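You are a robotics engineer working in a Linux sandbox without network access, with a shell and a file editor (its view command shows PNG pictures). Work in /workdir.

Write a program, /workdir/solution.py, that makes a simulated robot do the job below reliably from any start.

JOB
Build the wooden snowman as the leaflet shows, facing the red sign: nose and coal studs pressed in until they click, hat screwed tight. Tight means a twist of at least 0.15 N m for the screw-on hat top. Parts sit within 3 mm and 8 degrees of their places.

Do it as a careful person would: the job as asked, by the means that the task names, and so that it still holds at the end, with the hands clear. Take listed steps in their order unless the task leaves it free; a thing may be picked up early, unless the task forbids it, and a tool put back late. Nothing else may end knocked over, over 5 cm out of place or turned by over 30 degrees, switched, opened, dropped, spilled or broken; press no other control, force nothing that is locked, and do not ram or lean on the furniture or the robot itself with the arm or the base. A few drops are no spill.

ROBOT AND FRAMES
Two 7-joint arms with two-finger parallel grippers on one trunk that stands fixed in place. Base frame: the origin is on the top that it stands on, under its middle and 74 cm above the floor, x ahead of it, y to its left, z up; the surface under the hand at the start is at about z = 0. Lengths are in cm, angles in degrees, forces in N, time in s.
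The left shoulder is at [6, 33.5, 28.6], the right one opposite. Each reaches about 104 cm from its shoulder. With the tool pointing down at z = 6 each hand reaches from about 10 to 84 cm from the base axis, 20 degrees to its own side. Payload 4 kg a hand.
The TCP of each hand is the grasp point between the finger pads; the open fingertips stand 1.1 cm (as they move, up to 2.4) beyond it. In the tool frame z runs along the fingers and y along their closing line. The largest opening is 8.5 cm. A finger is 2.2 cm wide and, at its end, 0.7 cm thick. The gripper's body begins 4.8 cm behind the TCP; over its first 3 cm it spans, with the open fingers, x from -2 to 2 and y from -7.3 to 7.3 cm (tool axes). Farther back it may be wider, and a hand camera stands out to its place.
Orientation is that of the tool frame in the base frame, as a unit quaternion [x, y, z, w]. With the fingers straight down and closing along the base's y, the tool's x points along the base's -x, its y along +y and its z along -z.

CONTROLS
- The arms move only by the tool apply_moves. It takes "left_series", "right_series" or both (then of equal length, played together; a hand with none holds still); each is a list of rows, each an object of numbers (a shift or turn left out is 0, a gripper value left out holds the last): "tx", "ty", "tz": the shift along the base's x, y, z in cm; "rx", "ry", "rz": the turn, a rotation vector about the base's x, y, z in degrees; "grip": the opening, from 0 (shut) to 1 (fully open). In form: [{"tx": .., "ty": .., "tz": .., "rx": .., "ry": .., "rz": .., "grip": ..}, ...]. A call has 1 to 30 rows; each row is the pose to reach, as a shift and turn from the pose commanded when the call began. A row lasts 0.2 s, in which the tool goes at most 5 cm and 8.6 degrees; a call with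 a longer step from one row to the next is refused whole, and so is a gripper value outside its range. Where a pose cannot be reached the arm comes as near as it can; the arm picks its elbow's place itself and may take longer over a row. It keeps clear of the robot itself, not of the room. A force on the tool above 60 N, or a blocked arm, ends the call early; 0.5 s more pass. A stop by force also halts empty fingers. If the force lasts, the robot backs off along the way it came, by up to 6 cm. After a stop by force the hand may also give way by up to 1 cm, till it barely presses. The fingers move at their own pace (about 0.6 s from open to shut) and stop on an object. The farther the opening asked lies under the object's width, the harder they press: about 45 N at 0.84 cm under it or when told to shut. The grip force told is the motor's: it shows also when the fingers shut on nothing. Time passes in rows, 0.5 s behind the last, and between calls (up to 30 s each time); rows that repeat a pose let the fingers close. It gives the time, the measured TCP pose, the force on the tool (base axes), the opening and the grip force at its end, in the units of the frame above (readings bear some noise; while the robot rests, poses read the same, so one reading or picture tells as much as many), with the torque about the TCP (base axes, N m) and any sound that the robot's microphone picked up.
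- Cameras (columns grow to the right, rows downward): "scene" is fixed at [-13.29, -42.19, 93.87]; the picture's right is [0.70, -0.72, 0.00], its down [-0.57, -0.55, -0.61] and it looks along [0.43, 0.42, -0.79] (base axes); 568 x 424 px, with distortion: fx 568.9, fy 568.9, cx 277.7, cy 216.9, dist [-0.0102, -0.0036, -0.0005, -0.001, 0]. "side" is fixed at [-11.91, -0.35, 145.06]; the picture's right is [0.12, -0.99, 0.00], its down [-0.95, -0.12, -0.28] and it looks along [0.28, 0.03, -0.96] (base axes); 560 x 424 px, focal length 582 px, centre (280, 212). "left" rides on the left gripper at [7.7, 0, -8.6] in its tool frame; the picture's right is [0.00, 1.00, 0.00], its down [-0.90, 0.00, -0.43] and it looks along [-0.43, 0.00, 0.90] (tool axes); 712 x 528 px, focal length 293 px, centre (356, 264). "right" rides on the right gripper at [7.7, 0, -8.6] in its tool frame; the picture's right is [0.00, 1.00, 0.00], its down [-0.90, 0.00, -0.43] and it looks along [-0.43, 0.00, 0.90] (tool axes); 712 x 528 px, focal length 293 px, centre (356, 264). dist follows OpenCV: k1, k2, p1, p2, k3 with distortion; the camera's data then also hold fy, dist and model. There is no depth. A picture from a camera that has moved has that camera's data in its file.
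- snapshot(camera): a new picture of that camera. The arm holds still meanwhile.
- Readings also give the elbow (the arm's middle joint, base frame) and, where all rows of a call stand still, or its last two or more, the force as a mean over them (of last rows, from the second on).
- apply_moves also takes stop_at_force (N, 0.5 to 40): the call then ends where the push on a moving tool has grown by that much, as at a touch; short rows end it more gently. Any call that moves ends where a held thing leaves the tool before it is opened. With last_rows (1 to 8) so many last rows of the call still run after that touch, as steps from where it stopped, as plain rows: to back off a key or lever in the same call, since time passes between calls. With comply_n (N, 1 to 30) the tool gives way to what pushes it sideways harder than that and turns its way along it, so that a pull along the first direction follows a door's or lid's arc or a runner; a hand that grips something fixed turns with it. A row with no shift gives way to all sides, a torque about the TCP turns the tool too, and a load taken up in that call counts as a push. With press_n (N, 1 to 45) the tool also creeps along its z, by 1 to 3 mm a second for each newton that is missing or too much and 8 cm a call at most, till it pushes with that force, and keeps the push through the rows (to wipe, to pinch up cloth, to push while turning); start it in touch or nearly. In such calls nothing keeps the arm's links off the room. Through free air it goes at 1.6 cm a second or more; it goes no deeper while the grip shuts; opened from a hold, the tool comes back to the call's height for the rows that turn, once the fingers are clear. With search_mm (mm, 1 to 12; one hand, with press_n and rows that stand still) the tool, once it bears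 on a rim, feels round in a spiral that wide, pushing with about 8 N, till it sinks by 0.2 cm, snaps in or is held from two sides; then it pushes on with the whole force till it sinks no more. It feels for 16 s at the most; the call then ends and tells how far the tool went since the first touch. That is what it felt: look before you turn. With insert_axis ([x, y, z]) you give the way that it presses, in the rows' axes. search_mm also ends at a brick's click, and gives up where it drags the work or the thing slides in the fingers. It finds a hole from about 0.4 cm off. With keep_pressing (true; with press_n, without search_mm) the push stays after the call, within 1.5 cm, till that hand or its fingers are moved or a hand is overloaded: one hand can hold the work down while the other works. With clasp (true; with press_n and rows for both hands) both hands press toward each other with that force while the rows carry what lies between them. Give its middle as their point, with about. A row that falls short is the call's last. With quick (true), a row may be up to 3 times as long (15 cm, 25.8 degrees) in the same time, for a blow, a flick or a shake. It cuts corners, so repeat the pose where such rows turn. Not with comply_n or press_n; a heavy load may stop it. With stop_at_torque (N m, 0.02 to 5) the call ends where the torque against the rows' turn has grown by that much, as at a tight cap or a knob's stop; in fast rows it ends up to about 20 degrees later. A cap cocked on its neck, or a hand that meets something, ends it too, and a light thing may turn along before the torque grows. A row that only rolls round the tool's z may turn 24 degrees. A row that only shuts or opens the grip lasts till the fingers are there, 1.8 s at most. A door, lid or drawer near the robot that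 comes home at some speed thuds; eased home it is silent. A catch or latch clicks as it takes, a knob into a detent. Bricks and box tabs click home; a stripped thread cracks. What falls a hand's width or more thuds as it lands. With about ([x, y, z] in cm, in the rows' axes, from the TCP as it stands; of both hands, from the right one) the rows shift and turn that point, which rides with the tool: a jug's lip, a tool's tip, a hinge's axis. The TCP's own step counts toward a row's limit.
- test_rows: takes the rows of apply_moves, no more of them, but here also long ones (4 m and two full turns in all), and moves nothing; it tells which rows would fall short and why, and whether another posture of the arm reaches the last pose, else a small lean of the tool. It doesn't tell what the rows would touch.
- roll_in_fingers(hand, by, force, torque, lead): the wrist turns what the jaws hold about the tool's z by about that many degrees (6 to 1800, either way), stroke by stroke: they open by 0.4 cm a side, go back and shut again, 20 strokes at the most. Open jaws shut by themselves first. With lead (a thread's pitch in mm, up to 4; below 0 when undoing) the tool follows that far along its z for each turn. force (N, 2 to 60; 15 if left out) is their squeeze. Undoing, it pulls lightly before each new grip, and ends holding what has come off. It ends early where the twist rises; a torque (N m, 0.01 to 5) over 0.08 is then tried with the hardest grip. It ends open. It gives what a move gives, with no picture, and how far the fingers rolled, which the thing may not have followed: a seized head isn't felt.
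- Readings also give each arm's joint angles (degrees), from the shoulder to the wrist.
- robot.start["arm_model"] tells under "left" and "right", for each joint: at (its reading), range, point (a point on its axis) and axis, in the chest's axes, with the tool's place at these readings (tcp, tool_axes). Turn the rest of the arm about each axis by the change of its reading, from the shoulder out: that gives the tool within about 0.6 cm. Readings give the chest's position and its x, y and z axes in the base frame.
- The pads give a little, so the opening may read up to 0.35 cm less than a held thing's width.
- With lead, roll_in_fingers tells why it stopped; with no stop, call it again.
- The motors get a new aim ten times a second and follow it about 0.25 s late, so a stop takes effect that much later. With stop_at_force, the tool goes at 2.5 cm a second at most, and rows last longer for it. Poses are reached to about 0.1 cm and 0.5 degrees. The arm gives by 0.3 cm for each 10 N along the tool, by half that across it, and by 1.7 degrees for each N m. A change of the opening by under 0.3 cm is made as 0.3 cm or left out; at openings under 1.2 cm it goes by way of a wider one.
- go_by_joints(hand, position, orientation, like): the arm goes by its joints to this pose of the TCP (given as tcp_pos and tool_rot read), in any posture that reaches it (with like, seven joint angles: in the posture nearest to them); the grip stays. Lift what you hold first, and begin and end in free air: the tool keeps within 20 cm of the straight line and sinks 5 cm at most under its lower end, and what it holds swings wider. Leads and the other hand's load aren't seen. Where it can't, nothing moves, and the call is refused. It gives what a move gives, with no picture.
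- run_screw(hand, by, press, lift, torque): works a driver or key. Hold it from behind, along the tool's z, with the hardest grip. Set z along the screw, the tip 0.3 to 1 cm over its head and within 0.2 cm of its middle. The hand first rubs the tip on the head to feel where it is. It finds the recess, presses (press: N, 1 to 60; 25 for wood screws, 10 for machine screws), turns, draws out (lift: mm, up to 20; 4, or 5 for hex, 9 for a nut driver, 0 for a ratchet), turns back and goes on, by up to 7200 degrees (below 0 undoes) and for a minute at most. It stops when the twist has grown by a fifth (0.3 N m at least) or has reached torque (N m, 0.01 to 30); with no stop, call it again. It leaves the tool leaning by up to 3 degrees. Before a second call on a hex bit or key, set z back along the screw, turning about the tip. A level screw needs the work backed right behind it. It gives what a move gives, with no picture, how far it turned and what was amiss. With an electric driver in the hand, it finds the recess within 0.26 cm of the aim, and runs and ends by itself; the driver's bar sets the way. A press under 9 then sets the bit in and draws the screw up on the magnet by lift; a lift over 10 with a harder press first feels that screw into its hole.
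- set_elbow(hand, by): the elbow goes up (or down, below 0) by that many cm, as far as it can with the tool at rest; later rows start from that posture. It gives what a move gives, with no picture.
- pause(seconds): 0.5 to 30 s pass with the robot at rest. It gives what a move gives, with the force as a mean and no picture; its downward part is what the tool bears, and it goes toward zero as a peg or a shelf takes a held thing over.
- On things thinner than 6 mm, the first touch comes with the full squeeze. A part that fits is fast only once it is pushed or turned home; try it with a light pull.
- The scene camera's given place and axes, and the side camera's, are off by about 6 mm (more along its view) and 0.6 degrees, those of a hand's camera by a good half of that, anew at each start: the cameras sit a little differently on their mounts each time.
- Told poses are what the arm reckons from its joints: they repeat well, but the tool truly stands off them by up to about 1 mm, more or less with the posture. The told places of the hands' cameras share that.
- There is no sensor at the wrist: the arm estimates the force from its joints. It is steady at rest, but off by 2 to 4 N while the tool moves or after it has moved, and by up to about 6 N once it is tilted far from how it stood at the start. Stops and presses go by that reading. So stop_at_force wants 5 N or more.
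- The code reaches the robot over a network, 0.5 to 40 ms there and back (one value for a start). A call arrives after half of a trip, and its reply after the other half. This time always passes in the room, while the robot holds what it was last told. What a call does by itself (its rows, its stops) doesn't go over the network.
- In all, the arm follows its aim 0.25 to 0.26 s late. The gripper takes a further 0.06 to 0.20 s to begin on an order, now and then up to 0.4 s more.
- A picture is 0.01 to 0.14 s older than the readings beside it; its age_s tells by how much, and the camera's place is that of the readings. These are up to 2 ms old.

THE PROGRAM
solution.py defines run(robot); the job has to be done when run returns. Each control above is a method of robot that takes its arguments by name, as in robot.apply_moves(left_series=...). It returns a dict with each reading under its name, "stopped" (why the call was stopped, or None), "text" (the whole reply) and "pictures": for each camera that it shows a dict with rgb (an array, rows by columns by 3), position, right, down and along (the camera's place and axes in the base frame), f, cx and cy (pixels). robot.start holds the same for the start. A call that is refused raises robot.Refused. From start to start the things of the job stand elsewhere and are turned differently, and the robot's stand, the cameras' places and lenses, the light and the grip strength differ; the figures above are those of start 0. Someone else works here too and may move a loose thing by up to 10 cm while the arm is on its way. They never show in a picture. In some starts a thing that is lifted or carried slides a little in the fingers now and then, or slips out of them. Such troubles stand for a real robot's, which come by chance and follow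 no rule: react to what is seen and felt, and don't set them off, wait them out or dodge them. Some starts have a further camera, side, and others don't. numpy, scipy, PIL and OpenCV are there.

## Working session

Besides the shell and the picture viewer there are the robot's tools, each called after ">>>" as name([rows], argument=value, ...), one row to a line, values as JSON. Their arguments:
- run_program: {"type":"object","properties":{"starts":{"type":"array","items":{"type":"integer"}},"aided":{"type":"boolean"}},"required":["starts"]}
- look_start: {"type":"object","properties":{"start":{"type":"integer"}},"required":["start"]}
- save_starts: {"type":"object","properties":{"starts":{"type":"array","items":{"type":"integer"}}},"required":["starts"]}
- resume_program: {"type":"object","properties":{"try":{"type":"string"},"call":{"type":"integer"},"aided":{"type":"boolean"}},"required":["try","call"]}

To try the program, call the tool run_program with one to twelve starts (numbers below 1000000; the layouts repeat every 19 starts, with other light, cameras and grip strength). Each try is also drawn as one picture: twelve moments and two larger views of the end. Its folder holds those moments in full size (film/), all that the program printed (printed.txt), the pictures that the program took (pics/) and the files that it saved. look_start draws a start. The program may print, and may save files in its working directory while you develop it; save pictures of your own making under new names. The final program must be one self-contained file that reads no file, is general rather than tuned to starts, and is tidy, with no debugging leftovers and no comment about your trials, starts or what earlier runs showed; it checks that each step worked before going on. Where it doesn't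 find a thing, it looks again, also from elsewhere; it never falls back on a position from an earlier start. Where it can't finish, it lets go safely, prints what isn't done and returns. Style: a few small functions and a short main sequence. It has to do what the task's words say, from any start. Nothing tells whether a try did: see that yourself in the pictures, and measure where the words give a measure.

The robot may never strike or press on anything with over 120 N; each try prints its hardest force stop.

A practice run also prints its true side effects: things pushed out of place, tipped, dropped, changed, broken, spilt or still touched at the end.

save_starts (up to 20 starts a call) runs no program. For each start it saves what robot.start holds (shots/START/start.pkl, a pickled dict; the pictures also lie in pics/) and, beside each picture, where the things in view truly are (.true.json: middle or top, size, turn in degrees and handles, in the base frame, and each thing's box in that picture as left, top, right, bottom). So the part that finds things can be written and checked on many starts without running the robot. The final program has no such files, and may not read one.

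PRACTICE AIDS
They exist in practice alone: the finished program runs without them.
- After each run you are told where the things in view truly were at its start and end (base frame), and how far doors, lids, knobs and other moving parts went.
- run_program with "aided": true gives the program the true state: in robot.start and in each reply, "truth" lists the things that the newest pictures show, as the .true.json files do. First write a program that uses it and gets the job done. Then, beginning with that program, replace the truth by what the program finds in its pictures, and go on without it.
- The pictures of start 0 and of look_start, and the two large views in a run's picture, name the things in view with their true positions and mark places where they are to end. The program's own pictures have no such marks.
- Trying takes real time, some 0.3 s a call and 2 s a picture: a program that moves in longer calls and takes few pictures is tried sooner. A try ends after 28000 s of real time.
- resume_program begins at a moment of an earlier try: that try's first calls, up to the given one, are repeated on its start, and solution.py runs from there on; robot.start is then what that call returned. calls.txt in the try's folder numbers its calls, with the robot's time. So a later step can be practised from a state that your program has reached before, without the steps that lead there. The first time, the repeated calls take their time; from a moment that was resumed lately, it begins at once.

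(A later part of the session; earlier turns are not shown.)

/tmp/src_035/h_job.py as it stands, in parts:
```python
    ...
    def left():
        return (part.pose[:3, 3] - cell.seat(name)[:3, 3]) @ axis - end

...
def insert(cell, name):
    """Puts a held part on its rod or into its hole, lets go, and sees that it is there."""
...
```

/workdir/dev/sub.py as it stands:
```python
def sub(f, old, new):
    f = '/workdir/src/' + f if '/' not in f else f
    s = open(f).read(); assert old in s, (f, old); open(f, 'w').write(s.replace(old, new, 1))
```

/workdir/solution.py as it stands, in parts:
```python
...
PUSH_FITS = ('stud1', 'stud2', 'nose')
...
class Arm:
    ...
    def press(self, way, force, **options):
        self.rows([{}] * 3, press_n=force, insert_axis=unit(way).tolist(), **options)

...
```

View /tmp/a.png

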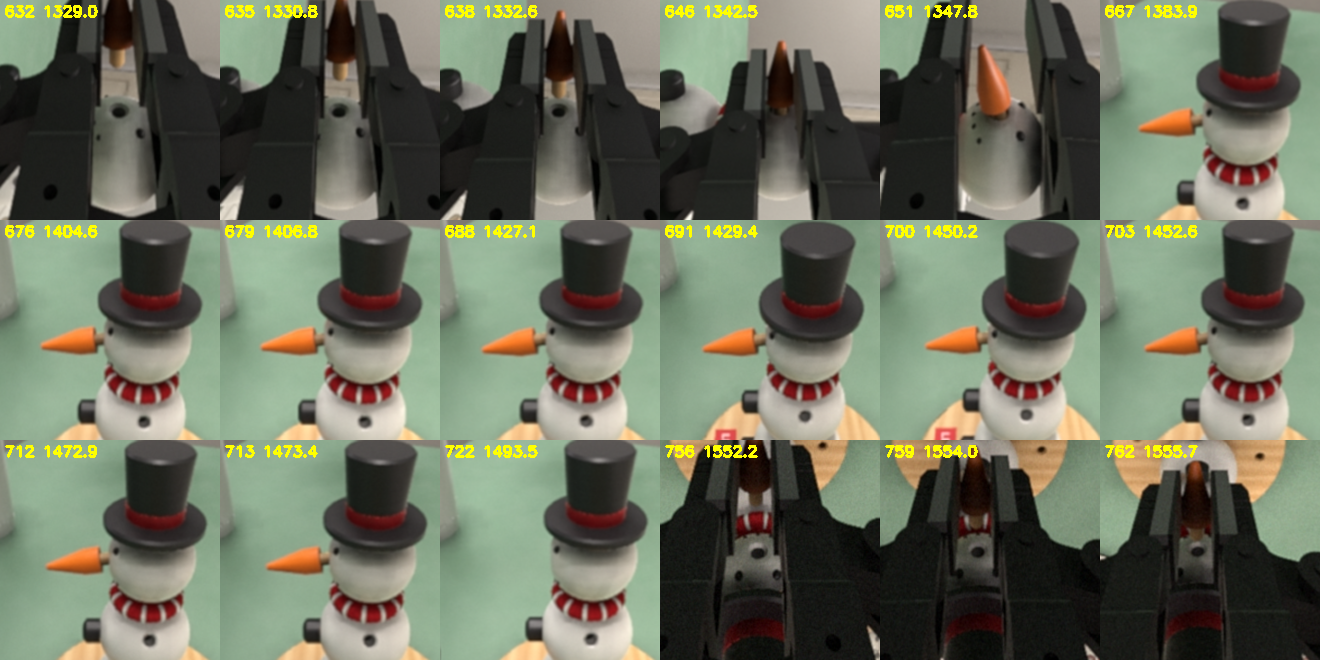

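```bash
cd /workdir; sed -n '/^def slide_in/,/^def confirm/p' /tmp/src_032/h_job.py | head -24; echo; for b in 029 030 031 032 033; do echo -n "$b: "; awk '/^>> insert/{n=$3} /^   offset/ && n=="nose"{gsub(/[\[\]]/," "); printf "%s/%s ", $4,$5}' runs/${b}_*/log.txt; echo; done; for b in 032 033; do echo -n "$b studs: "; awk '/^>> insert/{n=$3} /^   offset/ && n~/stud/{gsub(/[\[\]]/," "); printf "%s/%s ", $4,$5}' runs/${b}_*/log.txt; echo; done; grep -h '!! insert' runs/0{29,30,31,32}_*/log.txt | sort | uniq -c; awk '/^>> insert/{n=$3} n=="nose" && /press_n.: 9|stop_at_force.: (8|10)/{print FILENAME, $0}' runs/033_start43[0-3]/log.txt | grep -v ' l \[.*w 0.0' | cut -c10-150 | head -24
```

```text
def slide_in(cell, name, aim):
    """Moves a part that is lined up to its seat. On a rim that takes the push it feels for the way in."""
    part, axis = cell.things[name], cell.seat(name)[:3, 2]
    arm, end = part.base, stop_gap(name)

    def left():
        return (part.pose[:3, 3] - cell.seat(name)[:3, 3]) @ axis - end

    free = arm.move(aim(max(SEATS[name].depth - 1.4, end)), touch=8)
    if name != 'hat' and not free and left() > 0.3:
        arm.press(-axis, 9, search_mm=3.5)
    elif name in PUSH_FITS:
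        arm.press(-axis, 9)
    for _ in range(6 if name in ON_ROD else 3):
        if left() < 0.2 or name == 'hat' or arm.step(-left() * axis, touch=10):
            break


def confirm(cell, name, watcher, arm, grip):

029: 0.09/0.3 0.01/0.3 0.08/0.9 0.02/0.2 -0.03/0.4 -0.07/0.5 -0.02/0.9 -0.05/1.6 0.06/2.0 -0.11/0.5 0.03/0.9 
030: 
031: 
032: -0.12/1.1 0.03/0.1 -0.26/2.0 0.12/0.4 -0.11/1.4 0./0.2 -0.27/4.0 0.4/0.7 -0./1.8 -0.02/0.4 -0.02/1.7 0.4/0.2 -0.05/0.5 -0.08/0.7 
033: 0.13/1.0 0.16/0.7 0.07/1.4 0.12/0.4 0.11/0.7 0.07/2.4 -0.11/1.7 0.22/0.3 0.09/1.9 0.04/0.8 0.11/0.5 
032 studs: 0.07/2.1 0.13/0.6 0.13/0.9 0.13/0.2 0.07/0.4 0.05/0.8 -0.25/2.9 0.12/0.7 0.19/0.5 -0./0.7 0.05/0.6 0.12/0.4 0.1/0.7 0.33/3.1 0.05/1.9 0.03/0.8 -0.01/2.3 0.1/0.7 0.05/2.5 0.07/0.4 0.1/2.5 0.15/0.7 0.06/0.8 0.08/1.8 
033 studs: 0.01/0.8 0.02/1.0 0.03/0.6 0.04/0.2 0.02/0.8 0.02/0.6 0.05/0.0 0.04/1.0 -0.02/0.5 0.01/1.0 -0.02/1.8 -0.01/0.2 -0.08/0.8 -0.02/0.5 -0.1/0.7 -0.02/0.8 0.18/0.2 0.05/1.5 0.3/0.3 -0./0.2 0.02/0.9 -0.01/0.6 0.01/0.5 -0.03/0.9 0.06/1.0 
      1 !! insert not where it should be: broom
      1 !! insert not where it should be: nose
      1 !! insert not where it should be: stud1
      1 !! insert the big has shifted in the fingers
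      2 !! insert the broom has shifted in the fingers
      1 !! insert the head did not go in
      2 !! insert the middle has shifted in the fingers
      2 !! insert the nose did not go in
      7 !! insert the part slipped out of the fingers
      1 !! insert the stud did not go in
      1 !! insert the stud has shifted in the fingers
      1 !! insert the tree did not go in
      1 !! insert the tree has shifted in the fingers
start430/log.txt [657] 1356s apply r [29.22  2.9  14.71] F [ 1.3  1.5 -0.2] w 1.24 [  14   60    0  111  -70   86 -100] {'stop_at_force': 8} 
start430/log.txt [658] 1357s apply r [29.86  3.14 14.67] F [-7.9 -5.1  0.2] w 1.24 [  14   61    0  109  -70   87 -102] {'press_n': 9}   
start431/log.txt [882] 1795s apply r [28.04 14.22 15.01] F [1.4 0.8 2.3] w 1.25 [  30   56    1  106  -82   79 -114] {'stop_at_force': 8}  st
start431/log.txt [883] 1796s apply r [28.73 14.45 15.02] F [ 1.8 -0.6  2.3] w 1.25 [  30   56    1  104  -81   79 -115] {'press_n': 9}   
start432/log.txt [689] 1382s apply r [29.23 11.44 14.44] F [-0.8  1.1  1.4] w 1.25 [ 24  66  -1 114  89 -89 -91] {'stop_at_force': 8}   
start432/log.txt [690] 1383s apply r [29.44 11.52 14.43] F [-8.  -1.6  1.7] w 1.25 [ 24  66  -1 113  90 -90 -92] {'press_n': 9}   
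start433/log.txt [655] 1343s apply r [30.01  9.96 14.46] F [-0.4  2.5 -2.2] w 1.25 [  23   67    0  101  -78   93 -104] {'stop_at_force': 8} 
start433/log.txt [656] 1344s apply r [30.33 10.09 14.48] F [-7.8 -5.6 -1. ] w 1.25 [  23   67    0  100  -78   93 -105] {'press_n': 9}   
```

```bash
cd /workdir; ls src dev; grep -n "def slide_in" -A75 src/h_job.py; diff -r src /tmp/src_035
```

```text
dev:
a.png
aided_eyes.py
b.png
base.py
build.sh
cal.py
colours.py
colplot.py
core0.py
ctx.py
data.py
dry.py
dryall.sh
exp1.py
exp2.py
exp3.py
exp4.py
exp5.py
exp6.py
expc.py
lay.png
lay.py
leaf1.png
leaf2.png
log.py
m.png
mem.py
mont.py
one.py
ov.txt
overview.py
pres.py
replay.py
resid.py
resume.py
rp.py
sceneA.png
sceneB.png
show.py
sideA.png
sideB.png
sitemap.py
stats.py
sub.py
t.py
t2.py
t20.py
t21.py
t22.py
t23.py
t24.py
t25.py
t26.py
t27.py
t28.py
t29.py
t3.py
t30.py
t31.py
t32.py
t33.py
t34.py
t35.py
t36.py
t37.py
t38.py
t39.py
t4.py
t40.py
t41.py
t5.py
t50.py
t51.py
t52.py
t53.py
t54.py
t55.py
t56.py
t57.py
t58.py
t59.py
t6.py
t60.py
t61.py
t62.py
t63.py
t64.py
t65.py
t66.py
t67.py
t68.py
t69.py
t7.py
t70.py
t71.py
t72.py
t8.py
tfind.py
unwrap.py
v
vis.py

src:
a_geom.py
b_robot.py
c_kit.py
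d_arm.py
e_cell.py
f_1look.py
f_2find.py
f_3eyes.py
g_plan.py
h_job.py
321:def slide_in(cell, name, aim):
322-    """Moves a part that is lined up to its seat. On a rim it feels for the way in; a ball that binds is pushed on."""
323-    part, axis = cell.things[name], cell.seat(name)[:3, 2]
324-    arm, end, depth = part.base, stop_gap(name), SEATS[name].depth
325-
326-    def left():
327-        return (part.pose[:3, 3] - cell.seat(name)[:3, 3]) @ axis - end
328-
329-    free = arm.move(aim(max(depth - 1.4, end)), touch=8)
330-    if name == 'hat':
331-        return
332-    if name in PUSH_FITS or not free:
333-        arm.press(-axis, 9)
334-    if left() + end > depth - 0.5:
335-        arm.press(-axis, 9, search_mm=3.5)
336-    for _ in range(6 if name in ON_ROD else 3):
337-        if left() < 0.2 or arm.step(-left() * axis, touch=10):
338-            break
339-        if name in BALLS and 1 < left() < depth - 0.8:
340-            arm.press(-axis, 20)
341-
342-
343-def confirm(cell, name, watcher, arm, grip):
344-    """Sees that a part has stayed where it was let go. One that lies on a finger instead is caught, to be laid down."""
345-    try:
346-        cell.eyes.look(watcher, name)
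347-    except Trouble:
348-        arm.fingers(0)
349-        if arm.width > 0.4:
350-            arm.held_width, arm.attempts = arm.width, MOST_ATTEMPTS
351-            cell.eyes.put(name, arm, grip)
352-        raise
353-
354-
355-def insert(cell, name):
356-    """Puts a held part on its rod or into its hole, lets go, and sees that it is there."""
357-    part, seat, end = cell.things[name], SEATS[name], stop_gap(name)
358-    arm, helper = part.base, cell.other(part.base)
359-    way, arm.attempts = plan_delivery(cell, part, seat_goal(cell, name, 0.4)), arm.attempts + 1
360-    if way is None or arm.attempts > MOST_ATTEMPTS:
361-        return put_down(cell, name)
362-
363-    def aim(gap):
364-        return cell.seat(name) @ shift(gap * Z) @ ROLLS[way.index] @ inv(part.local)
365-
366-    reach(cell, way, widths_of(arm)[1], f'to the place of the {kind(name)}')
367-    line_up(cell, name, aim)
368-    if seat.base in BALLS:
369-        hold_stand(cell, helper)
370-    slide_in(cell, name, aim)
371-    cell.eyes.stir(name)
372-    cell.eyes.look(arm if seat.base in BALLS else helper)
373-    offset = inv(cell.seat(name)) @ part.pose
374-    log('   offset', offset[:3, 3], '%.1f' % angle(offset[:3, 2], Z))  # DEBUG
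375-    if norm(offset[:3, 3] - end * Z) > 0.45:
376-        raise Trouble(f'the {kind(name)} did not go in')
377-    if name == 'hat':
378-        hold_stand(cell, helper)
379-        arm.roll(360, TIGHT)
380-    grip, rest = part.local, shift(np.clip(offset[2, 3], 0, 1) * (name in FASTENED) * Z) @ turn(Z, heading(offset[:, 0]))
381-    cell.eyes.put(name, cell.things[seat.base], seat.pose @ rest, roll_known=False)
382-    back_out(cell, arm)
383-    back_out(cell, helper)
384-    cell.eyes.stir(*BALLS if name == 'brim' else ())
385-    if name != 'hat':
386-        confirm(cell, name, helper if seat.base == 'stand' else arm, arm, grip)
387-
388-
389-def straighten(cell, name):
390-    """Turns a ball on the rod toward the sign."""
391-    ball, hold = cell.things[name], HOLDS[name][0]
392-    back = turn(Z, -np.clip(heading(ball.local[:, 0]), -50, 50))
393-    around = np.concatenate([shift(hold.height * Z) @ ROLLS[::2] @ lean(0, tilt) for tilt in (0, 42, -57, -70, -85)])
394-    around = around @ shift(0, 0, 1 - fingertip(hold.width))
395-    before, after = ball.pose @ around, ball.pose @ back @ around
396-    paths = np.concatenate([approach(before, -6 * before[:, :3, 2]), approach(after, -6 * after[:, :3, 2])[:, ::-1]], 1)
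diff -r src/b_robot.py /tmp/src_035/b_robot.py
13,14d12
< # Gaps are worked out for so many pairs of a pose and a sphere at a time, to spare memory.
< MOST_PAIRS = 60000
43,44d40
<     if len(tools) > 1 and len(tools) * len(spheres) > MOST_PAIRS:
<         return tuple(map(np.concatenate, zip(*[hand_gaps(half, width, spheres) for half in np.array_split(tools, 2)])))
58,59d53
<     if a.ndim > 1 and len(a) > 1 and a.size * len(spheres) > 3 * MOST_PAIRS:
<         return np.concatenate([link_gap(*half, spheres) for half in zip(np.array_split(a, 2), np.array_split(b, 2))])
```

```bash
cd /workdir; ls /tmp/solution_0*.py; grep -n "def slide_in" -A45 /tmp/solution_032.py 2>/dev/null | head -80; cat dev/build.sh; free -m; nproc
```

```text
/tmp/solution_022.py
/tmp/solution_026.py
/tmp/solution_027.py
/tmp/solution_028.py
/tmp/solution_034.py
/tmp/solution_035.py
#!/bin/bash
# build.sh dev|final
cd /workdir
python - "$1" <<'PY'
import glob,sys
s='\n\n'.join(open(f).read().strip('\n')+'\n' for f in sorted(glob.glob('src/[a-z]_*.py')))
if sys.argv[1]=='dev': s+=open('dev/log.py').read()
else: s=''.join(l for l in s.splitlines(True) if '# DEBUG' not in l)
compile(s,'solution.py','exec'); open('solution.py','w').write(s); print(len(s.splitlines()),'lines')
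PY
               total        used        free      shared  buff/cache   available
Mem:            3984         388        3315          13         540        3596
Swap:              0           0           0
2
```

```bash
cd /workdir; grep -n "def press" -A28 src/d_arm.py; ls; ls tries 2>/dev/null | tail -20; grep -n "PUSH_FITS" src/*.py; grep -n "def pinch\|def press_home\|def click" -A50 src/h_job.py | head -90
```

```text
78:    def press(self, way, force, **options):
79-        self.rows([{}] * 3, press_n=force, insert_axis=unit(way).tolist(), **options)
80-
81-    def lean_on(self, force):
82-        """Presses straight down, and keeps that up till ease is called."""
83-        self.leaning = True
84-        self.press(-Z, force, keep_pressing=True)
85-
86-    def ease(self):
87-        if self.leaning:
88-            self.leaning = False
89-            self.rows([{'tz': 1}, {'tz': 2}, {'tz': 2}])
90-
91-    def roll(self, degrees, torque):
92-        """Screws what lies between the fingers in, and tells whether the twist rose to that torque."""
93-        self.held_width = None
94-        self.read(self.robot.roll_in_fingers(hand=self.hand, by=degrees, force=15, torque=torque, lead=PITCH))
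95-        return 'torque asked' in (self.reply['stopped'] or '')
96-
dev
pics
runs
shots
solution.py
src
start0
src/c_kit.py:70:PUSH_FITS = ('stud1', 'stud2', 'nose')
src/c_kit.py:71:FASTENED, PARTS = ('hat', *PUSH_FITS), ('stand', *SEATS)
src/f_2find.py:93:        return agreement(pictures, pieces, poses, play) * (openness(pictures, poses) if name in PUSH_FITS else 1)
src/g_plan.py:78:    tilt = np.sign(tilt) * plumb if abs(abs(tilt) - plumb) < (12 if name in PUSH_FITS else 8) else tilt
src/h_job.py:18:            cell.eyes.look(view(cell, point, [-0.4, 0.5 * side, 1], 23 if name in PUSH_FITS else 32))
src/h_job.py:199:    return 0.75 if name == 'hat' else 0.2 if name in ('tree', *PUSH_FITS) else 0.05
src/h_job.py:260:        if all(is_accessible(foresee(cell, cell.site), each, ()) for each in PUSH_FITS):
src/h_job.py:332:    if name in PUSH_FITS or not free:
409:def click_in(cell, name):
410-    """Pinches a stud or the nose home against the back of its ball."""
411-    ball = cell.things[SEATS[name].base]
412-    radius, height = BALLS[ball.name]
413-    span = 2 * radius + length(name) - SEATS[name].depth
414-    around = np.array([lean(yaw, tilt) for yaw in (90, -90) for tilt in range(-50, -91, -8)])
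415-    around = shift(span / 2 + 0.1 - radius, 0, height / 2) @ around @ shift(0, 0, 0.9 - fingertip(span))
416-    tools = ball.pose @ around
417-    way = best_way(cell, approach(tools, -6 * tools[:, :3, 2]), (span, OPEN), [ball.name, name])
418-    arm = reach(cell, way, OPEN, f'to press the {kind(name)} in')
419-    cell.eyes.look(arm, name)
420-    close_in(arm, ball.pose @ around[way.index], name)
421-    for width in (span + 0.1, span - 0.3, 0):
422-        arm.fingers(width)
423-        if arm.reply.get('heard'):
424-            break
425-    home = arm.reply.get('heard') == 'snap' and arm.width < span + 0.2 or -0.25 < arm.width - span < 0.05
426-    if home:
427-        cell.fastened.add(name)
428-        cell.eyes.put(name, ball, SEATS[name].pose)
429-    back_out(cell, arm)
430-    cell.eyes.stir()
431-    cell.eyes.look(arm, name)
432-    if not home:
433-        raise Trouble(f'the {kind(name)} did not click')
434-
435-
436-def hold_stand(cell, arm):
437-    """Presses the stand to the table with the edge of shut fingers: by the hat once that is tight, else by the disc."""
438-    on_disc = [turn(Z, yaw) @ shift(6.1, 0, PLATE) @ lean(aside, tilt)
439-               for yaw in range(30, 360, 30) for aside in (-30, 0, 30) for tilt in (-48, -60)]
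440-    on_hat = [SEATS['hat'].pose @ shift(length('hat') * Z) @ lean(yaw, tilt)
441-              for yaw in range(0, 360, 15) for tilt in (-50, -35, -20, 0, 20, 35)]
442-    tools = cell.things['stand'].pose @ shift(0.4 * Z) @ np.array(on_disc + on_hat * ('hat' in cell.fastened))
443-    tools = tools @ shift(np.outer(np.sign(tools[:, 2, 0].round(1)), PAD * X) - fingertip(0) * Z)
444-    way = best_way(cell, approach(tools, -4 * tools[:, :3, 2]), [0], costs=tools[:, 2, 3] < 10, arms=[arm])
445-    reach(cell, way, 0, 'to hold the stand')
446-    arm.move(way.path[-1], touch=8)
447-    arm.lean_on(38 if way.index >= len(on_disc) else 25)
448-
449-
450-def screw_tight(cell, name):
451-    """One hand holds the stand while the other screws the hat down."""
452-    hat, hold = cell.things[name], HOLDS[name][0]
453-    around = grips(name, hat.pose, hold, 0)
454-    way = best_way(cell, approach(hat.pose @ around, 5 * Z), (hold.width, hold.width + SPARE), [name])
455-    arm = reach(cell, way, hold.width + SPARE, 'to the hat')
456-    hold_stand(cell, cell.other(arm))
457-    cell.eyes.stir()
458-    cell.eyes.look(arm, name)
459-    close_in(arm, hat.pose @ around[way.index], name)
```

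```bash
cd /workdir; ls runs | tail -30; ls runs/* -d | tail -3; d=$(ls -d runs/*455* | tail -1); ls $d; cat $d/printed.txt; grep -n "press_n" $d/calls.txt | head -40 | cut -c1-220
```

```text
033_start434
033_start435
033_start436
033_start437
033_start438
033_start439
034_start440
034_start441
034_start442
034_start443
034_start444
034_start445
034_start446
034_start447
034_start448
034_start449
034_start450
034_start451
035_start452
035_start453
035_start454
035_start455
035_start456
035_start457
035_start458
035_start459
035_start463
035_start464
035_start466
035_start485
runs/035_start464
runs/035_start466
runs/035_start485
calls.txt
film
film.png
pics
printed.txt
solution.py
stud1: the fingers missed the stud
nose: the nose did not click
nose: the nose did not click
nose: the nose did not click
nose: the nose did not click
nose: not where it should be: nose
the snowman is built
```

```bash
cd /workdir; grep -n "def slide_in" -A28 runs/032_start*/solution.py | head -32 | cut -d- -f3- ; head -30 runs/035_start455/calls.txt | cut -c1-200; for d in runs/033_start43*; do echo $d; grep -h "offset" $d/printed.txt | tr '\n' ';' | cut -c1-700; echo; done
```

```text
runs/032_start414/solution.py:1733:def slide_in(cell, name, aim):
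    """Moves a part that is lined up to its seat. On a rim that takes the push it feels for the way in."""
    part, axis = cell.things[name], cell.seat(name)[:3, 2]
    arm, end = part.base, stop_gap(name)

    def left():
        return (part.pose[:3, 3] - cell.seat(name)[:3, 3]) @ axis - end

    free = arm.move(aim(max(SEATS[name].depth - 1.4, end)), touch=8)
    if name != 'hat' and not free and left() > 0.3:
        arm.press(-axis, 9, search_mm=3.5)
    elif name in PUSH_FITS:
        arm.press(-axis, 9)
    for _ in range(6 if name in ON_ROD else 3):
        if left() < 0.2 or name == 'hat' or arm.step(-left() * axis, touch=10):
            break


def confirm(cell, name, watcher, arm, grip):
    """Sees that a part has stayed where it was let go. One that lies on a finger instead is caught, to be laid down."""
    try:
        cell.eyes.look(watcher, name)
    except Trouble:
        arm.fingers(0)
        if arm.width > 0.4:
            arm.held_width, arm.attempts = arm.width, MOST_ATTEMPTS
            cell.eyes.put(name, arm, grip)
        raise


runs/032_start419/solution.py:1733:def slide_in(cell, name, aim):
    """Moves a part that is lined up to its seat. On a rim that takes the push it feels for the way in."""
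1 2.9 s go_by_joints
2 5.4 s go_by_joints
3 7.9 s go_by_joints
4 10.4 s go_by_joints
5 15.1 s go_by_joints
6 19.8 s go_by_joints
7 24.5 s go_by_joints
8 29.1 s go_by_joints
9 29.2 s snapshot
10 30.9 s go_by_joints
11 32.2 s go_by_joints
12 32.3 s snapshot
13 34.1 s go_by_joints
14 35.6 s go_by_joints
15 37.2 s go_by_joints
16 39.2 s go_by_joints
17 39.2 s snapshot
18 42.0 s go_by_joints
19 44.7 s go_by_joints
20 48.2 s go_by_joints
21 51.2 s go_by_joints
22 56.0 s go_by_joints
23 60.7 s go_by_joints
24 60.7 s snapshot
25 63.7 s go_by_joints
26 66.4 s go_by_joints
27 66.4 s snapshot
28 69.0 s go_by_joints
29 71.0 s go_by_joints
30 71.0 s snapshot
runs/033_start430

runs/033_start431

runs/033_start432

runs/033_start433

runs/033_start434

runs/033_start435

runs/033_start436

runs/033_start437

runs/033_start438

runs/033_start439
```

```bash
cd /workdir; python - <<'PY'
import sys; sys.path.insert(0,'/workdir/dev')
from sub import sub
sub('h_job.py', """    if name in PUSH_FITS or not free:
        arm.press(-axis, 9)
    if left() + end > depth - 0.5:
        arm.press(-axis, 9, search_mm=3.5)
""", """    caught = name in PUSH_FITS and not free and left() > 0.3
    if not caught and (name in PUSH_FITS or not free):
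        arm.press(-axis, 9)
    if caught or left() + end > depth - 0.5:
        arm.press(-axis, 9, search_mm=3.5)
""")
PY
dev/build.sh final; grep -c DEBUG solution.py; diff solution.py /tmp/solution_035.py; cp solution.py /tmp/solution_036.py; rm -rf /tmp/src_036; cp -r src /tmp/src_036; cd dev; export OMP_NUM_THREADS=1; time timeout 100 python dry.py 9 2>&1 | tail -5; cd ..; cmp solution.py /tmp/solution_036.py
```

```text
2029 lines
0
98,99d97
< # Gaps are worked out for so many pairs of a pose and a sphere at a time, to spare memory.
< MOST_PAIRS = 60000
128,129d125
<     if len(tools) > 1 and len(tools) * len(spheres) > MOST_PAIRS:
<         return tuple(map(np.concatenate, zip(*[hand_gaps(half, width, spheres) for half in np.array_split(tools, 2)])))
143,144d138
<     if a.ndim > 1 and len(a) > 1 and a.size * len(spheres) > 3 * MOST_PAIRS:
<         return np.concatenate([link_gap(*half, spheres) for half in zip(np.array_split(a, 2), np.array_split(b, 2))])
1806,1807c1800
<     caught = name in PUSH_FITS and not free and left() > 0.3
<     if not caught and (name in PUSH_FITS or not free):
---
>     if name in PUSH_FITS or not free:
1809c1802
<     if caught or left() + end > depth - 0.5:
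---
>     if left() + end > depth - 0.5:
== layout 9
the snowman is built
   sim 1057 cpu 43 aside {'stand': 1} unreach 0 trees 4 pics 143 high ['head30', 'brim29']
real	0m43.564s
user	0m42.674s
sys	0m0.859s
```

>>> run_program(starts=[497,501,516,522,527,533])

```text
start 497: the program ran to its end; ended at 1931 s after 1003 calls; force stops 0; side effects: none; picture: runs/036_start497/film.png
truly, at the start (base frame, cm): snowman stand middle [19.6, 0.6, 9.3], turned -72.0 degrees; big snowball middle [16.4, 17.8, 2.7], turned -34.0 degrees; middle snowball middle [23.7, 28.6, 2.3], turned -128.0 degrees; snowman head middle [30.3, 14.6, 1.9], turned -105.0 degrees; knitted scarf ring middle [31.6, 27.3, 0.5], turned 85.0 degrees; top hat brim middle [16.3, -18.1, 0.6], turned -72.0 degrees; twig arm middle [43.2, -1.3, 3.5], turned -9.0 degrees; twig arm middle [42.5, -6.2, 3.5], turned -9.0 degrees; little fir tree middle [37.9, -25.0, 3.6], turned -4.0 degrees; toy broom middle [40.8, -17.1, 4.8], turned -99.0 degrees; screw-on hat top middle [23.1, -19.0, 1.2], turned -68.0 degrees; carrot nose middle [40.9, 18.9, 0.6], turned 127.0 degrees; coal stud middle [19.7, -12.1, 0.7], turned -115.0 degrees; coal stud middle [29.0, -23.6, 0.7], turned 76.0 degrees; snowman leaflet middle [59.4, 10.5, 13.3], turned -85.0 degrees; peg board middle [39.3, -8.8, 0.9], turned -99.0 degrees
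truly, at the end (base frame, cm): snowman stand middle [31.8, 13.6, 9.3], turned -71.0 degrees; big snowball middle [31.8, 13.6, 4.5], turned -71.0 degrees; middle snowball middle [31.8, 13.6, 9.4], turned -70.0 degrees; snowman head middle [31.8, 13.6, 14.4], turned -72.0 degrees; knitted scarf ring middle [31.8, 13.6, 12.1], turned -137.0 degrees; top hat brim middle [31.8, 13.6, 16.8], turned -151.0 degrees; twig arm middle [32.9, 10.3, 11.7], turned 19.0 degrees; twig arm middle [30.6, 16.9, 11.7], turned -25.0 degrees; little fir tree middle [30.8, 18.6, 4.2], turned 30.0 degrees; toy broom middle [31.8, 8.3, 4.9], turned -156.0 degrees; screw-on hat top middle [31.8, 13.6, 18.6], turned -60.0 degrees; carrot nose middle [29.1, 12.7, 14.4], turned -72.0 degrees; coal stud middle [29.1, 12.6, 4.5], turned -71.0 degrees; coal stud middle [29.5, 12.8, 9.4], turned -70.0 degrees
brim: there is no way to get at the brim
nose: the nose did not go in
nose: the nose has shifted in the fingers
the snowman is built

start 501: the program ran to its end; ended at 1747 s after 913 calls; force stops 0; side effects: none; picture: runs/036_start501/film.png
truly, at the start (base frame, cm): snowman stand middle [18.6, 2.2, 9.3], turned -85.0 degrees; big snowball middle [23.0, 22.1, 2.7], turned -85.0 degrees; middle snowball middle [40.9, 28.1, 2.3], turned -89.0 degrees; snowman head middle [33.5, 26.4, 1.9], turned -48.0 degrees; knitted scarf ring middle [39.5, 9.6, 0.5], turned 0.0 degrees; top hat brim middle [34.1, -3.6, 0.6], turned -168.0 degrees; twig arm middle [40.7, -12.5, 3.5], turned -15.0 degrees; twig arm middle [39.4, -17.4, 3.5], turned -15.0 degrees; little fir tree middle [42.2, 15.0, 3.6], turned -84.0 degrees; toy broom middle [36.6, -28.0, 4.8], turned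 -105.0 degrees; screw-on hat top middle [15.0, -13.8, 1.2], turned 142.0 degrees; carrot nose middle [37.7, 3.7, 0.6], turned 107.0 degrees; coal stud middle [32.5, 3.2, 0.7], turned -21.0 degrees; coal stud middle [21.3, -11.1, 0.7], turned -140.0 degrees; snowman leaflet middle [57.9, 8.1, 13.3], turned -91.0 degrees; peg board middle [36.0, -19.6, 0.9], turned -105.0 degrees
truly, at the end (base frame, cm): snowman stand middle [34.0, 14.3, 9.3], turned -70.0 degrees; big snowball middle [34.0, 14.4, 4.5], turned -68.0 degrees; middle snowball middle [34.0, 14.4, 9.4], turned -70.0 degrees; snowman head middle [34.0, 14.3, 14.4], turned -72.0 degrees; knitted scarf ring middle [34.0, 14.3, 12.1], turned 177.0 degrees; top hat brim middle [34.0, 14.3, 16.8], turned -157.0 degrees; twig arm middle [35.2, 11.1, 11.7], turned -143.0 degrees; twig arm middle [32.8, 17.6, 11.7], turned -69.0 degrees; little fir tree middle [32.8, 19.3, 4.2], turned -161.0 degrees; toy broom middle [34.2, 9.1, 4.9], turned 81.0 degrees; screw-on hat top middle [34.0, 14.3, 18.6], turned 46.0 degrees; carrot nose middle [31.2, 13.4, 14.4], turned -72.0 degrees; coal stud middle [31.4, 13.3, 4.5], turned -68.0 degrees; coal stud middle [31.8, 13.5, 9.4], turned -70.0 degrees
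the snowman is built

start 516: the program ran to its end; ended at 1892 s after 987 calls; force stops 0; side effects: none; picture: runs/036_start516/film.png
truly, at the start (base frame, cm): snowman stand middle [19.6, 0.6, 9.3], turned -72.0 degrees; big snowball middle [16.4, 17.8, 2.7], turned -34.0 degrees; middle snowball middle [23.7, 28.6, 2.3], turned -128.0 degrees; snowman head middle [30.3, 14.7, 1.9], turned -105.0 degrees; knitted scarf ring middle [31.5, 27.3, 0.5], turned 85.0 degrees; top hat brim middle [16.3, -18.1, 0.6], turned -72.0 degrees; twig arm middle [43.2, -1.3, 3.5], turned -9.0 degrees; twig arm middle [42.5, -6.2, 3.5], turned -9.0 degrees; little fir tree middle [37.9, -25.0, 3.6], turned -4.0 degrees; toy broom middle [40.8, -17.1, 4.8], turned -99.0 degrees; screw-on hat top middle [23.1, -19.0, 1.2], turned -68.0 degrees; carrot nose middle [40.9, 18.9, 0.6], turned 127.0 degrees; coal stud middle [19.7, -12.1, 0.7], turned -115.0 degrees; coal stud middle [29.0, -23.6, 0.7], turned 76.0 degrees; snowman leaflet middle [59.4, 10.5, 13.3], turned -85.0 degrees; peg board middle [39.3, -8.7, 0.9], turned -99.0 degrees
truly, at the end (base frame, cm): snowman stand middle [32.0, 14.2, 9.3], turned -71.0 degrees; big snowball middle [32.1, 14.2, 4.5], turned -71.0 degrees; middle snowball middle [32.0, 14.2, 9.4], turned -70.0 degrees; snowman head middle [32.0, 14.2, 14.4], turned -71.0 degrees; knitted scarf ring middle [32.0, 14.1, 12.1], turned 65.0 degrees; top hat brim middle [32.0, 14.2, 16.8], turned 14.0 degrees; twig arm middle [33.2, 10.9, 11.7], turned -147.0 degrees; twig arm middle [30.8, 17.4, 11.7], turned -7.0 degrees; little fir tree middle [30.9, 19.2, 4.2], turned 38.0 degrees; toy broom middle [32.2, 8.9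, 4.9], turned 39.0 degrees; screw-on hat top middle [32.0, 14.2, 18.6], turned -130.0 degrees; carrot nose middle [29.3, 13.3, 14.4], turned -71.0 degrees; coal stud middle [29.4, 13.3, 4.5], turned -71.0 degrees; coal stud middle [29.7, 13.4, 9.4], turned -70.0 degrees
big: not where it should be: big
big: the right arm fell short
the snowman is built

start 522: the program ran to its end; ended at 1684 s after 871 calls; force stops 0; side effects: none; picture: runs/036_start522/film.png
truly, at the start (base frame, cm): snowman stand middle [33.0, 7.1, 9.3], turned -174.0 degrees; big snowball middle [18.5, 11.8, 2.7], turned -85.0 degrees; middle snowball middle [20.2, 25.7, 2.3], turned -126.0 degrees; snowman head middle [36.9, 24.7, 1.9], turned -54.0 degrees; knitted scarf ring middle [44.5, 33.6, 0.5], turned -110.0 degrees; top hat brim middle [16.6, 4.2, 0.6], turned -78.0 degrees; twig arm middle [44.7, -9.8, 3.5], turned 0.0 degrees; twig arm middle [44.8, -14.8, 3.5], turned 0.0 degrees; little fir tree middle [30.4, -19.2, 3.6], turned -26.0 degrees; toy broom middle [44.8, -25.8, 4.8], turned -90.0 degrees; screw-on hat top middle [16.0, -10.0, 1.2], turned 15.0 degrees; carrot nose middle [28.1, -5.5, 0.6], turned 95.0 degrees; coal stud middle [33.9, -32.3, 0.7], turned -142.0 degrees; coal stud middle [43.9, -4.3, 0.7], turned -58.0 degrees; snowman leaflet middle [61.1, 4.2, 13.3], turned -91.0 degrees; peg board middle [42.0, -17.8, 0.9], turned -90.0 degrees
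truly, at the end (base frame, cm): snowman stand middle [33.4, 13.1, 9.3], turned -69.0 degrees; big snowball middle [33.5, 13.1, 4.5], turned -71.0 degrees; middle snowball middle [33.4, 13.1, 9.4], turned -70.0 degrees; snowman head middle [33.4, 13.1, 14.4], turned -70.0 degrees; knitted scarf ring middle [33.3, 13.1, 12.1], turned 135.0 degrees; top hat brim middle [33.4, 13.1, 16.8], turned 62.0 degrees; twig arm middle [34.6, 9.9, 11.7], turned -168.0 degrees; twig arm middle [32.2, 16.5, 11.8], turned 24.0 degrees; little fir tree middle [32.1, 18.1, 4.2], turned -10.0 degrees; toy broom middle [33.7, 7.9, 4.9], turned 21.0 degrees; screw-on hat top middle [33.4, 13.1, 18.6], turned 167.0 degrees; carrot nose middle [30.7, 12.1, 14.4], turned -70.0 degrees; coal stud middle [31.1, 12.3, 9.4], turned -70.0 degrees; coal stud middle [30.8, 12.2, 4.5], turned -71.0 degrees
middle: not where it should be: middle
middle: not where it should be: middle
the snowman is built

start 527: the program ran to its end; ended at 1878 s after 987 calls; force stops 0; side effects: none; picture: runs/036_start527/film.png
truly, at the start (base frame, cm): snowman stand middle [26.3, -1.4, 9.3], turned -88.0 degrees; big snowball middle [22.7, 12.4, 2.7], turned -61.0 degrees; middle snowball middle [28.6, 28.9, 2.3], turned -132.0 degrees; snowman head middle [34.4, 14.3, 1.9], turned -81.0 degrees; knitted scarf ring middle [13.6, 17.1, 0.5], turned 60.0 degrees; top hat brim middle [0.1, -20.7, 0.6], turned -86.0 degrees; twig arm middle [35.2, -16.2, 3.5], turned 6.0 degrees; twig arm middle [35.7, -21.2, 3.5], turned 6.0 degrees; little fir tree middle [46.3, -34.5, 3.6], turned 61.0 degrees; toy broom middle [36.9, -32.1, 4.8], turned -84.0 degrees; screw-on hat top middle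 [37.6, -3.0, 1.2], turned -11.0 degrees; carrot nose middle [11.1, -6.8, 0.6], turned 144.0 degrees; coal stud middle [10.9, -19.4, 0.7], turned 117.0 degrees; coal stud middle [21.5, -11.4, 0.7], turned -28.0 degrees; snowman leaflet middle [54.6, 9.9, 13.3], turned -97.0 degrees; peg board middle [33.2, -24.4, 0.9], turned -84.0 degrees
truly, at the end (base frame, cm): snowman stand middle [32.1, 14.0, 9.3], turned -80.0 degrees; big snowball middle [32.1, 14.0, 4.5], turned -79.0 degrees; middle snowball middle [32.1, 14.0, 9.4], turned -80.0 degrees; snowman head middle [32.1, 14.0, 14.4], turned -80.0 degrees; knitted scarf ring middle [32.0, 13.9, 12.1], turned 42.0 degrees; top hat brim middle [32.0, 14.0, 16.8], turned -38.0 degrees; twig arm middle [32.7, 10.6, 11.7], turned 1.0 degrees; twig arm middle [31.4, 17.4, 11.7], turned -118.0 degrees; little fir tree middle [31.7, 19.1, 4.2], turned 50.0 degrees; toy broom middle [31.5, 8.7, 4.9], turned 128.0 degrees; screw-on hat top middle [32.1, 14.0, 18.6], turned 167.0 degrees; carrot nose middle [29.2, 13.6, 14.4], turned -80.0 degrees; coal stud middle [29.7, 13.6, 9.4], turned 100.0 degrees; coal stud middle [29.3, 13.4, 4.5], turned -79.0 degrees
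head: the head has shifted in the fingers
the snowman is built

start 533: the program ran to its end; ended at 1832 s after 921 calls; force stops 0; side effects: none; picture: runs/036_start533/film.png
truly, at the start (base frame, cm): snowman stand middle [30.7, 9.4, 9.3], turned -60.0 degrees; big snowball middle [21.2, 26.9, 2.7], turned -88.0 degrees; middle snowball middle [29.1, 36.6, 2.3], turned -120.0 degrees; snowman head middle [27.9, 26.4, 1.9], turned -85.0 degrees; knitted scarf ring middle [41.3, 35.8, 0.5], turned -108.0 degrees; top hat brim middle [9.2, 18.8, 0.6], turned -133.0 degrees; twig arm middle [35.7, -8.2, 3.5], turned 1.0 degrees; twig arm middle [35.7, -13.2, 3.5], turned 1.0 degrees; little fir tree middle [8.8, 5.3, 3.6], turned -118.0 degrees; toy broom middle [35.9, -24.2, 4.8], turned -89.0 degrees; screw-on hat top middle [21.0, -12.6, 1.2], turned 34.0 degrees; carrot nose middle [6.5, -6.6, 0.6], turned 14.0 degrees; coal stud middle [38.8, 24.5, 0.7], turned -150.0 degrees; coal stud middle [14.8, -2.8, 0.7], turned 140.0 degrees; peg board middle [33.0, -16.3, 0.9], turned -89.0 degrees; snowman leaflet middle [54.4, 7.2, 13.3], turned -87.0 degrees
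truly, at the end (base frame, cm): snowman stand middle [32.2, 14.1, 9.3], turned -71.0 degrees; big snowball middle [32.2, 14.1, 4.5], turned -71.0 degrees; middle snowball middle [32.2, 14.1, 9.4], turned -71.0 degrees; snowman head middle [32.2, 14.1, 14.4], turned -71.0 degrees; knitted scarf ring middle [32.2, 14.1, 12.1], turned 129.0 degrees; top hat brim middle [32.2, 14.1, 16.8], turned -151.0 degrees; twig arm middle [33.3, 10.8, 11.7], turned -134.0 degrees; twig arm middle [31.0, 17.4, 11.7], turned -12.0 degrees; little fir tree middle [31.1, 19.1, 4.2], turned -60.0 degrees; toy broom middle [32.4, 8.8, 4.9], turned -92.0 degrees; screw-on hat top middle [32.2, 14.1, 18.6], turned 103.0 degrees; carrot nose middle [29.5, 13.2, 14.4], turned -71.0 degrees; coal stud middle [29.9, 13.3, 9.4], turned -71.0 degrees; coal stud middle [29.5, 13.2, 4.5], turned -71.0 degrees; carousel pillar middle [37.5, -76.0, 7.1], turned -90.0 degrees
stud1: the fingers missed the stud
nose: the nose could not be gripped as it lay
the snowman is built
```

```bash
cd /workdir; cmp solution.py /tmp/solution_036.py && echo same; grep -n "DEBUG\|open(\|pickle\|truth" solution.py; for d in runs/036_*; do echo $d; ls -la --time-style=full-iso $d/printed.txt | cut -c25-; done
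```

```text
same
runs/036_start497
 133 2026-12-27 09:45:16.833644140 +0000 runs/036_start497/printed.txt
runs/036_start501
 21 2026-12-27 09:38:28.369662484 +0000 runs/036_start501/printed.txt
runs/036_start516
 84 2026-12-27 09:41:22.761654652 +0000 runs/036_start516/printed.txt
runs/036_start522
 99 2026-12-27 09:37:21.949665467 +0000 runs/036_start522/printed.txt
runs/036_start527
 63 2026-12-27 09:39:32.697659595 +0000 runs/036_start527/printed.txt
runs/036_start533
 102 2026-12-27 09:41:07.937655318 +0000 runs/036_start533/printed.txt
```

View /workdir/runs/036_start497/film.png

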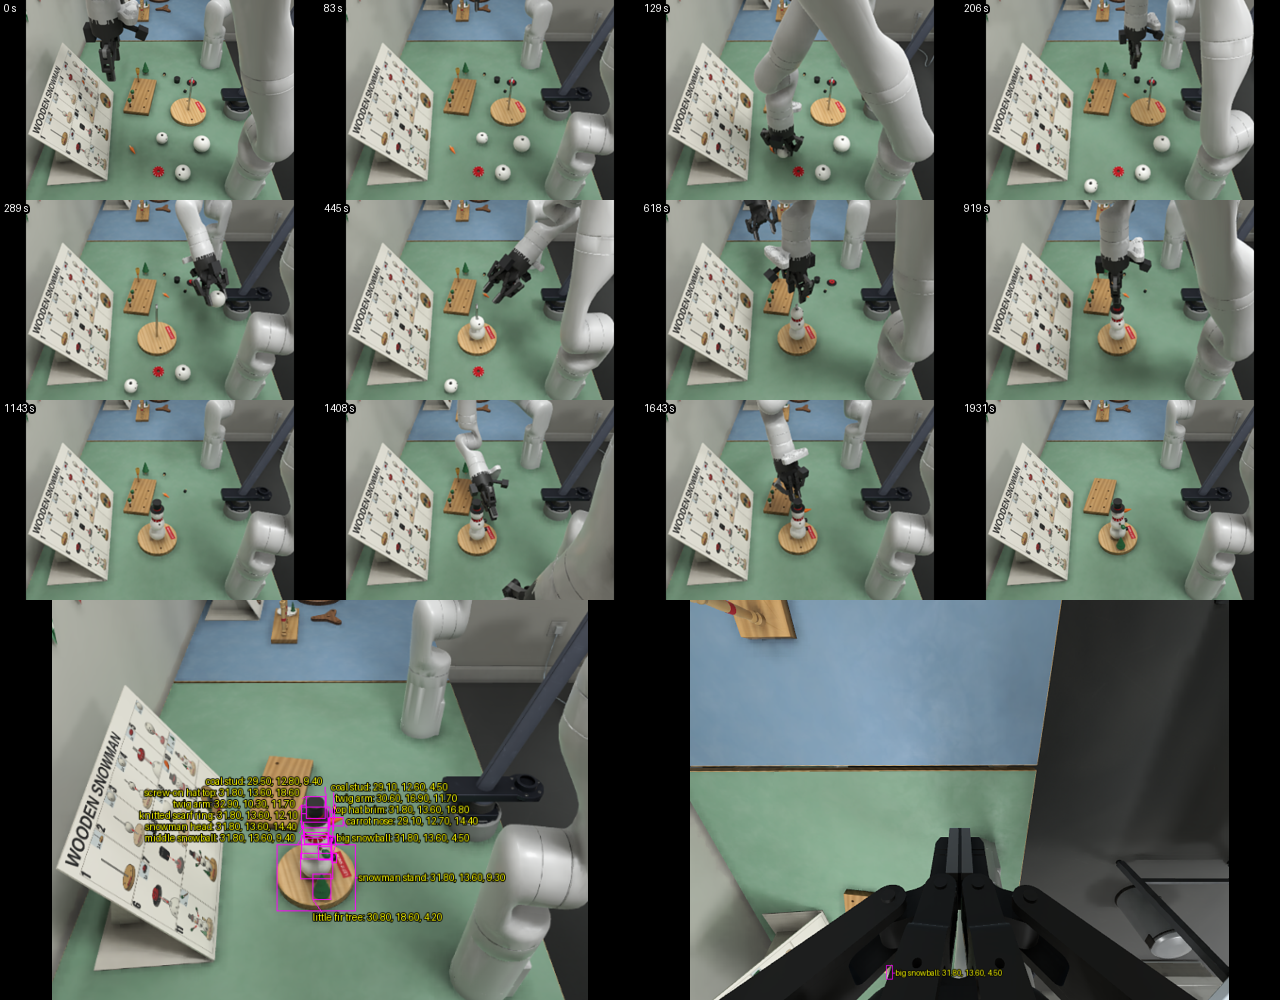

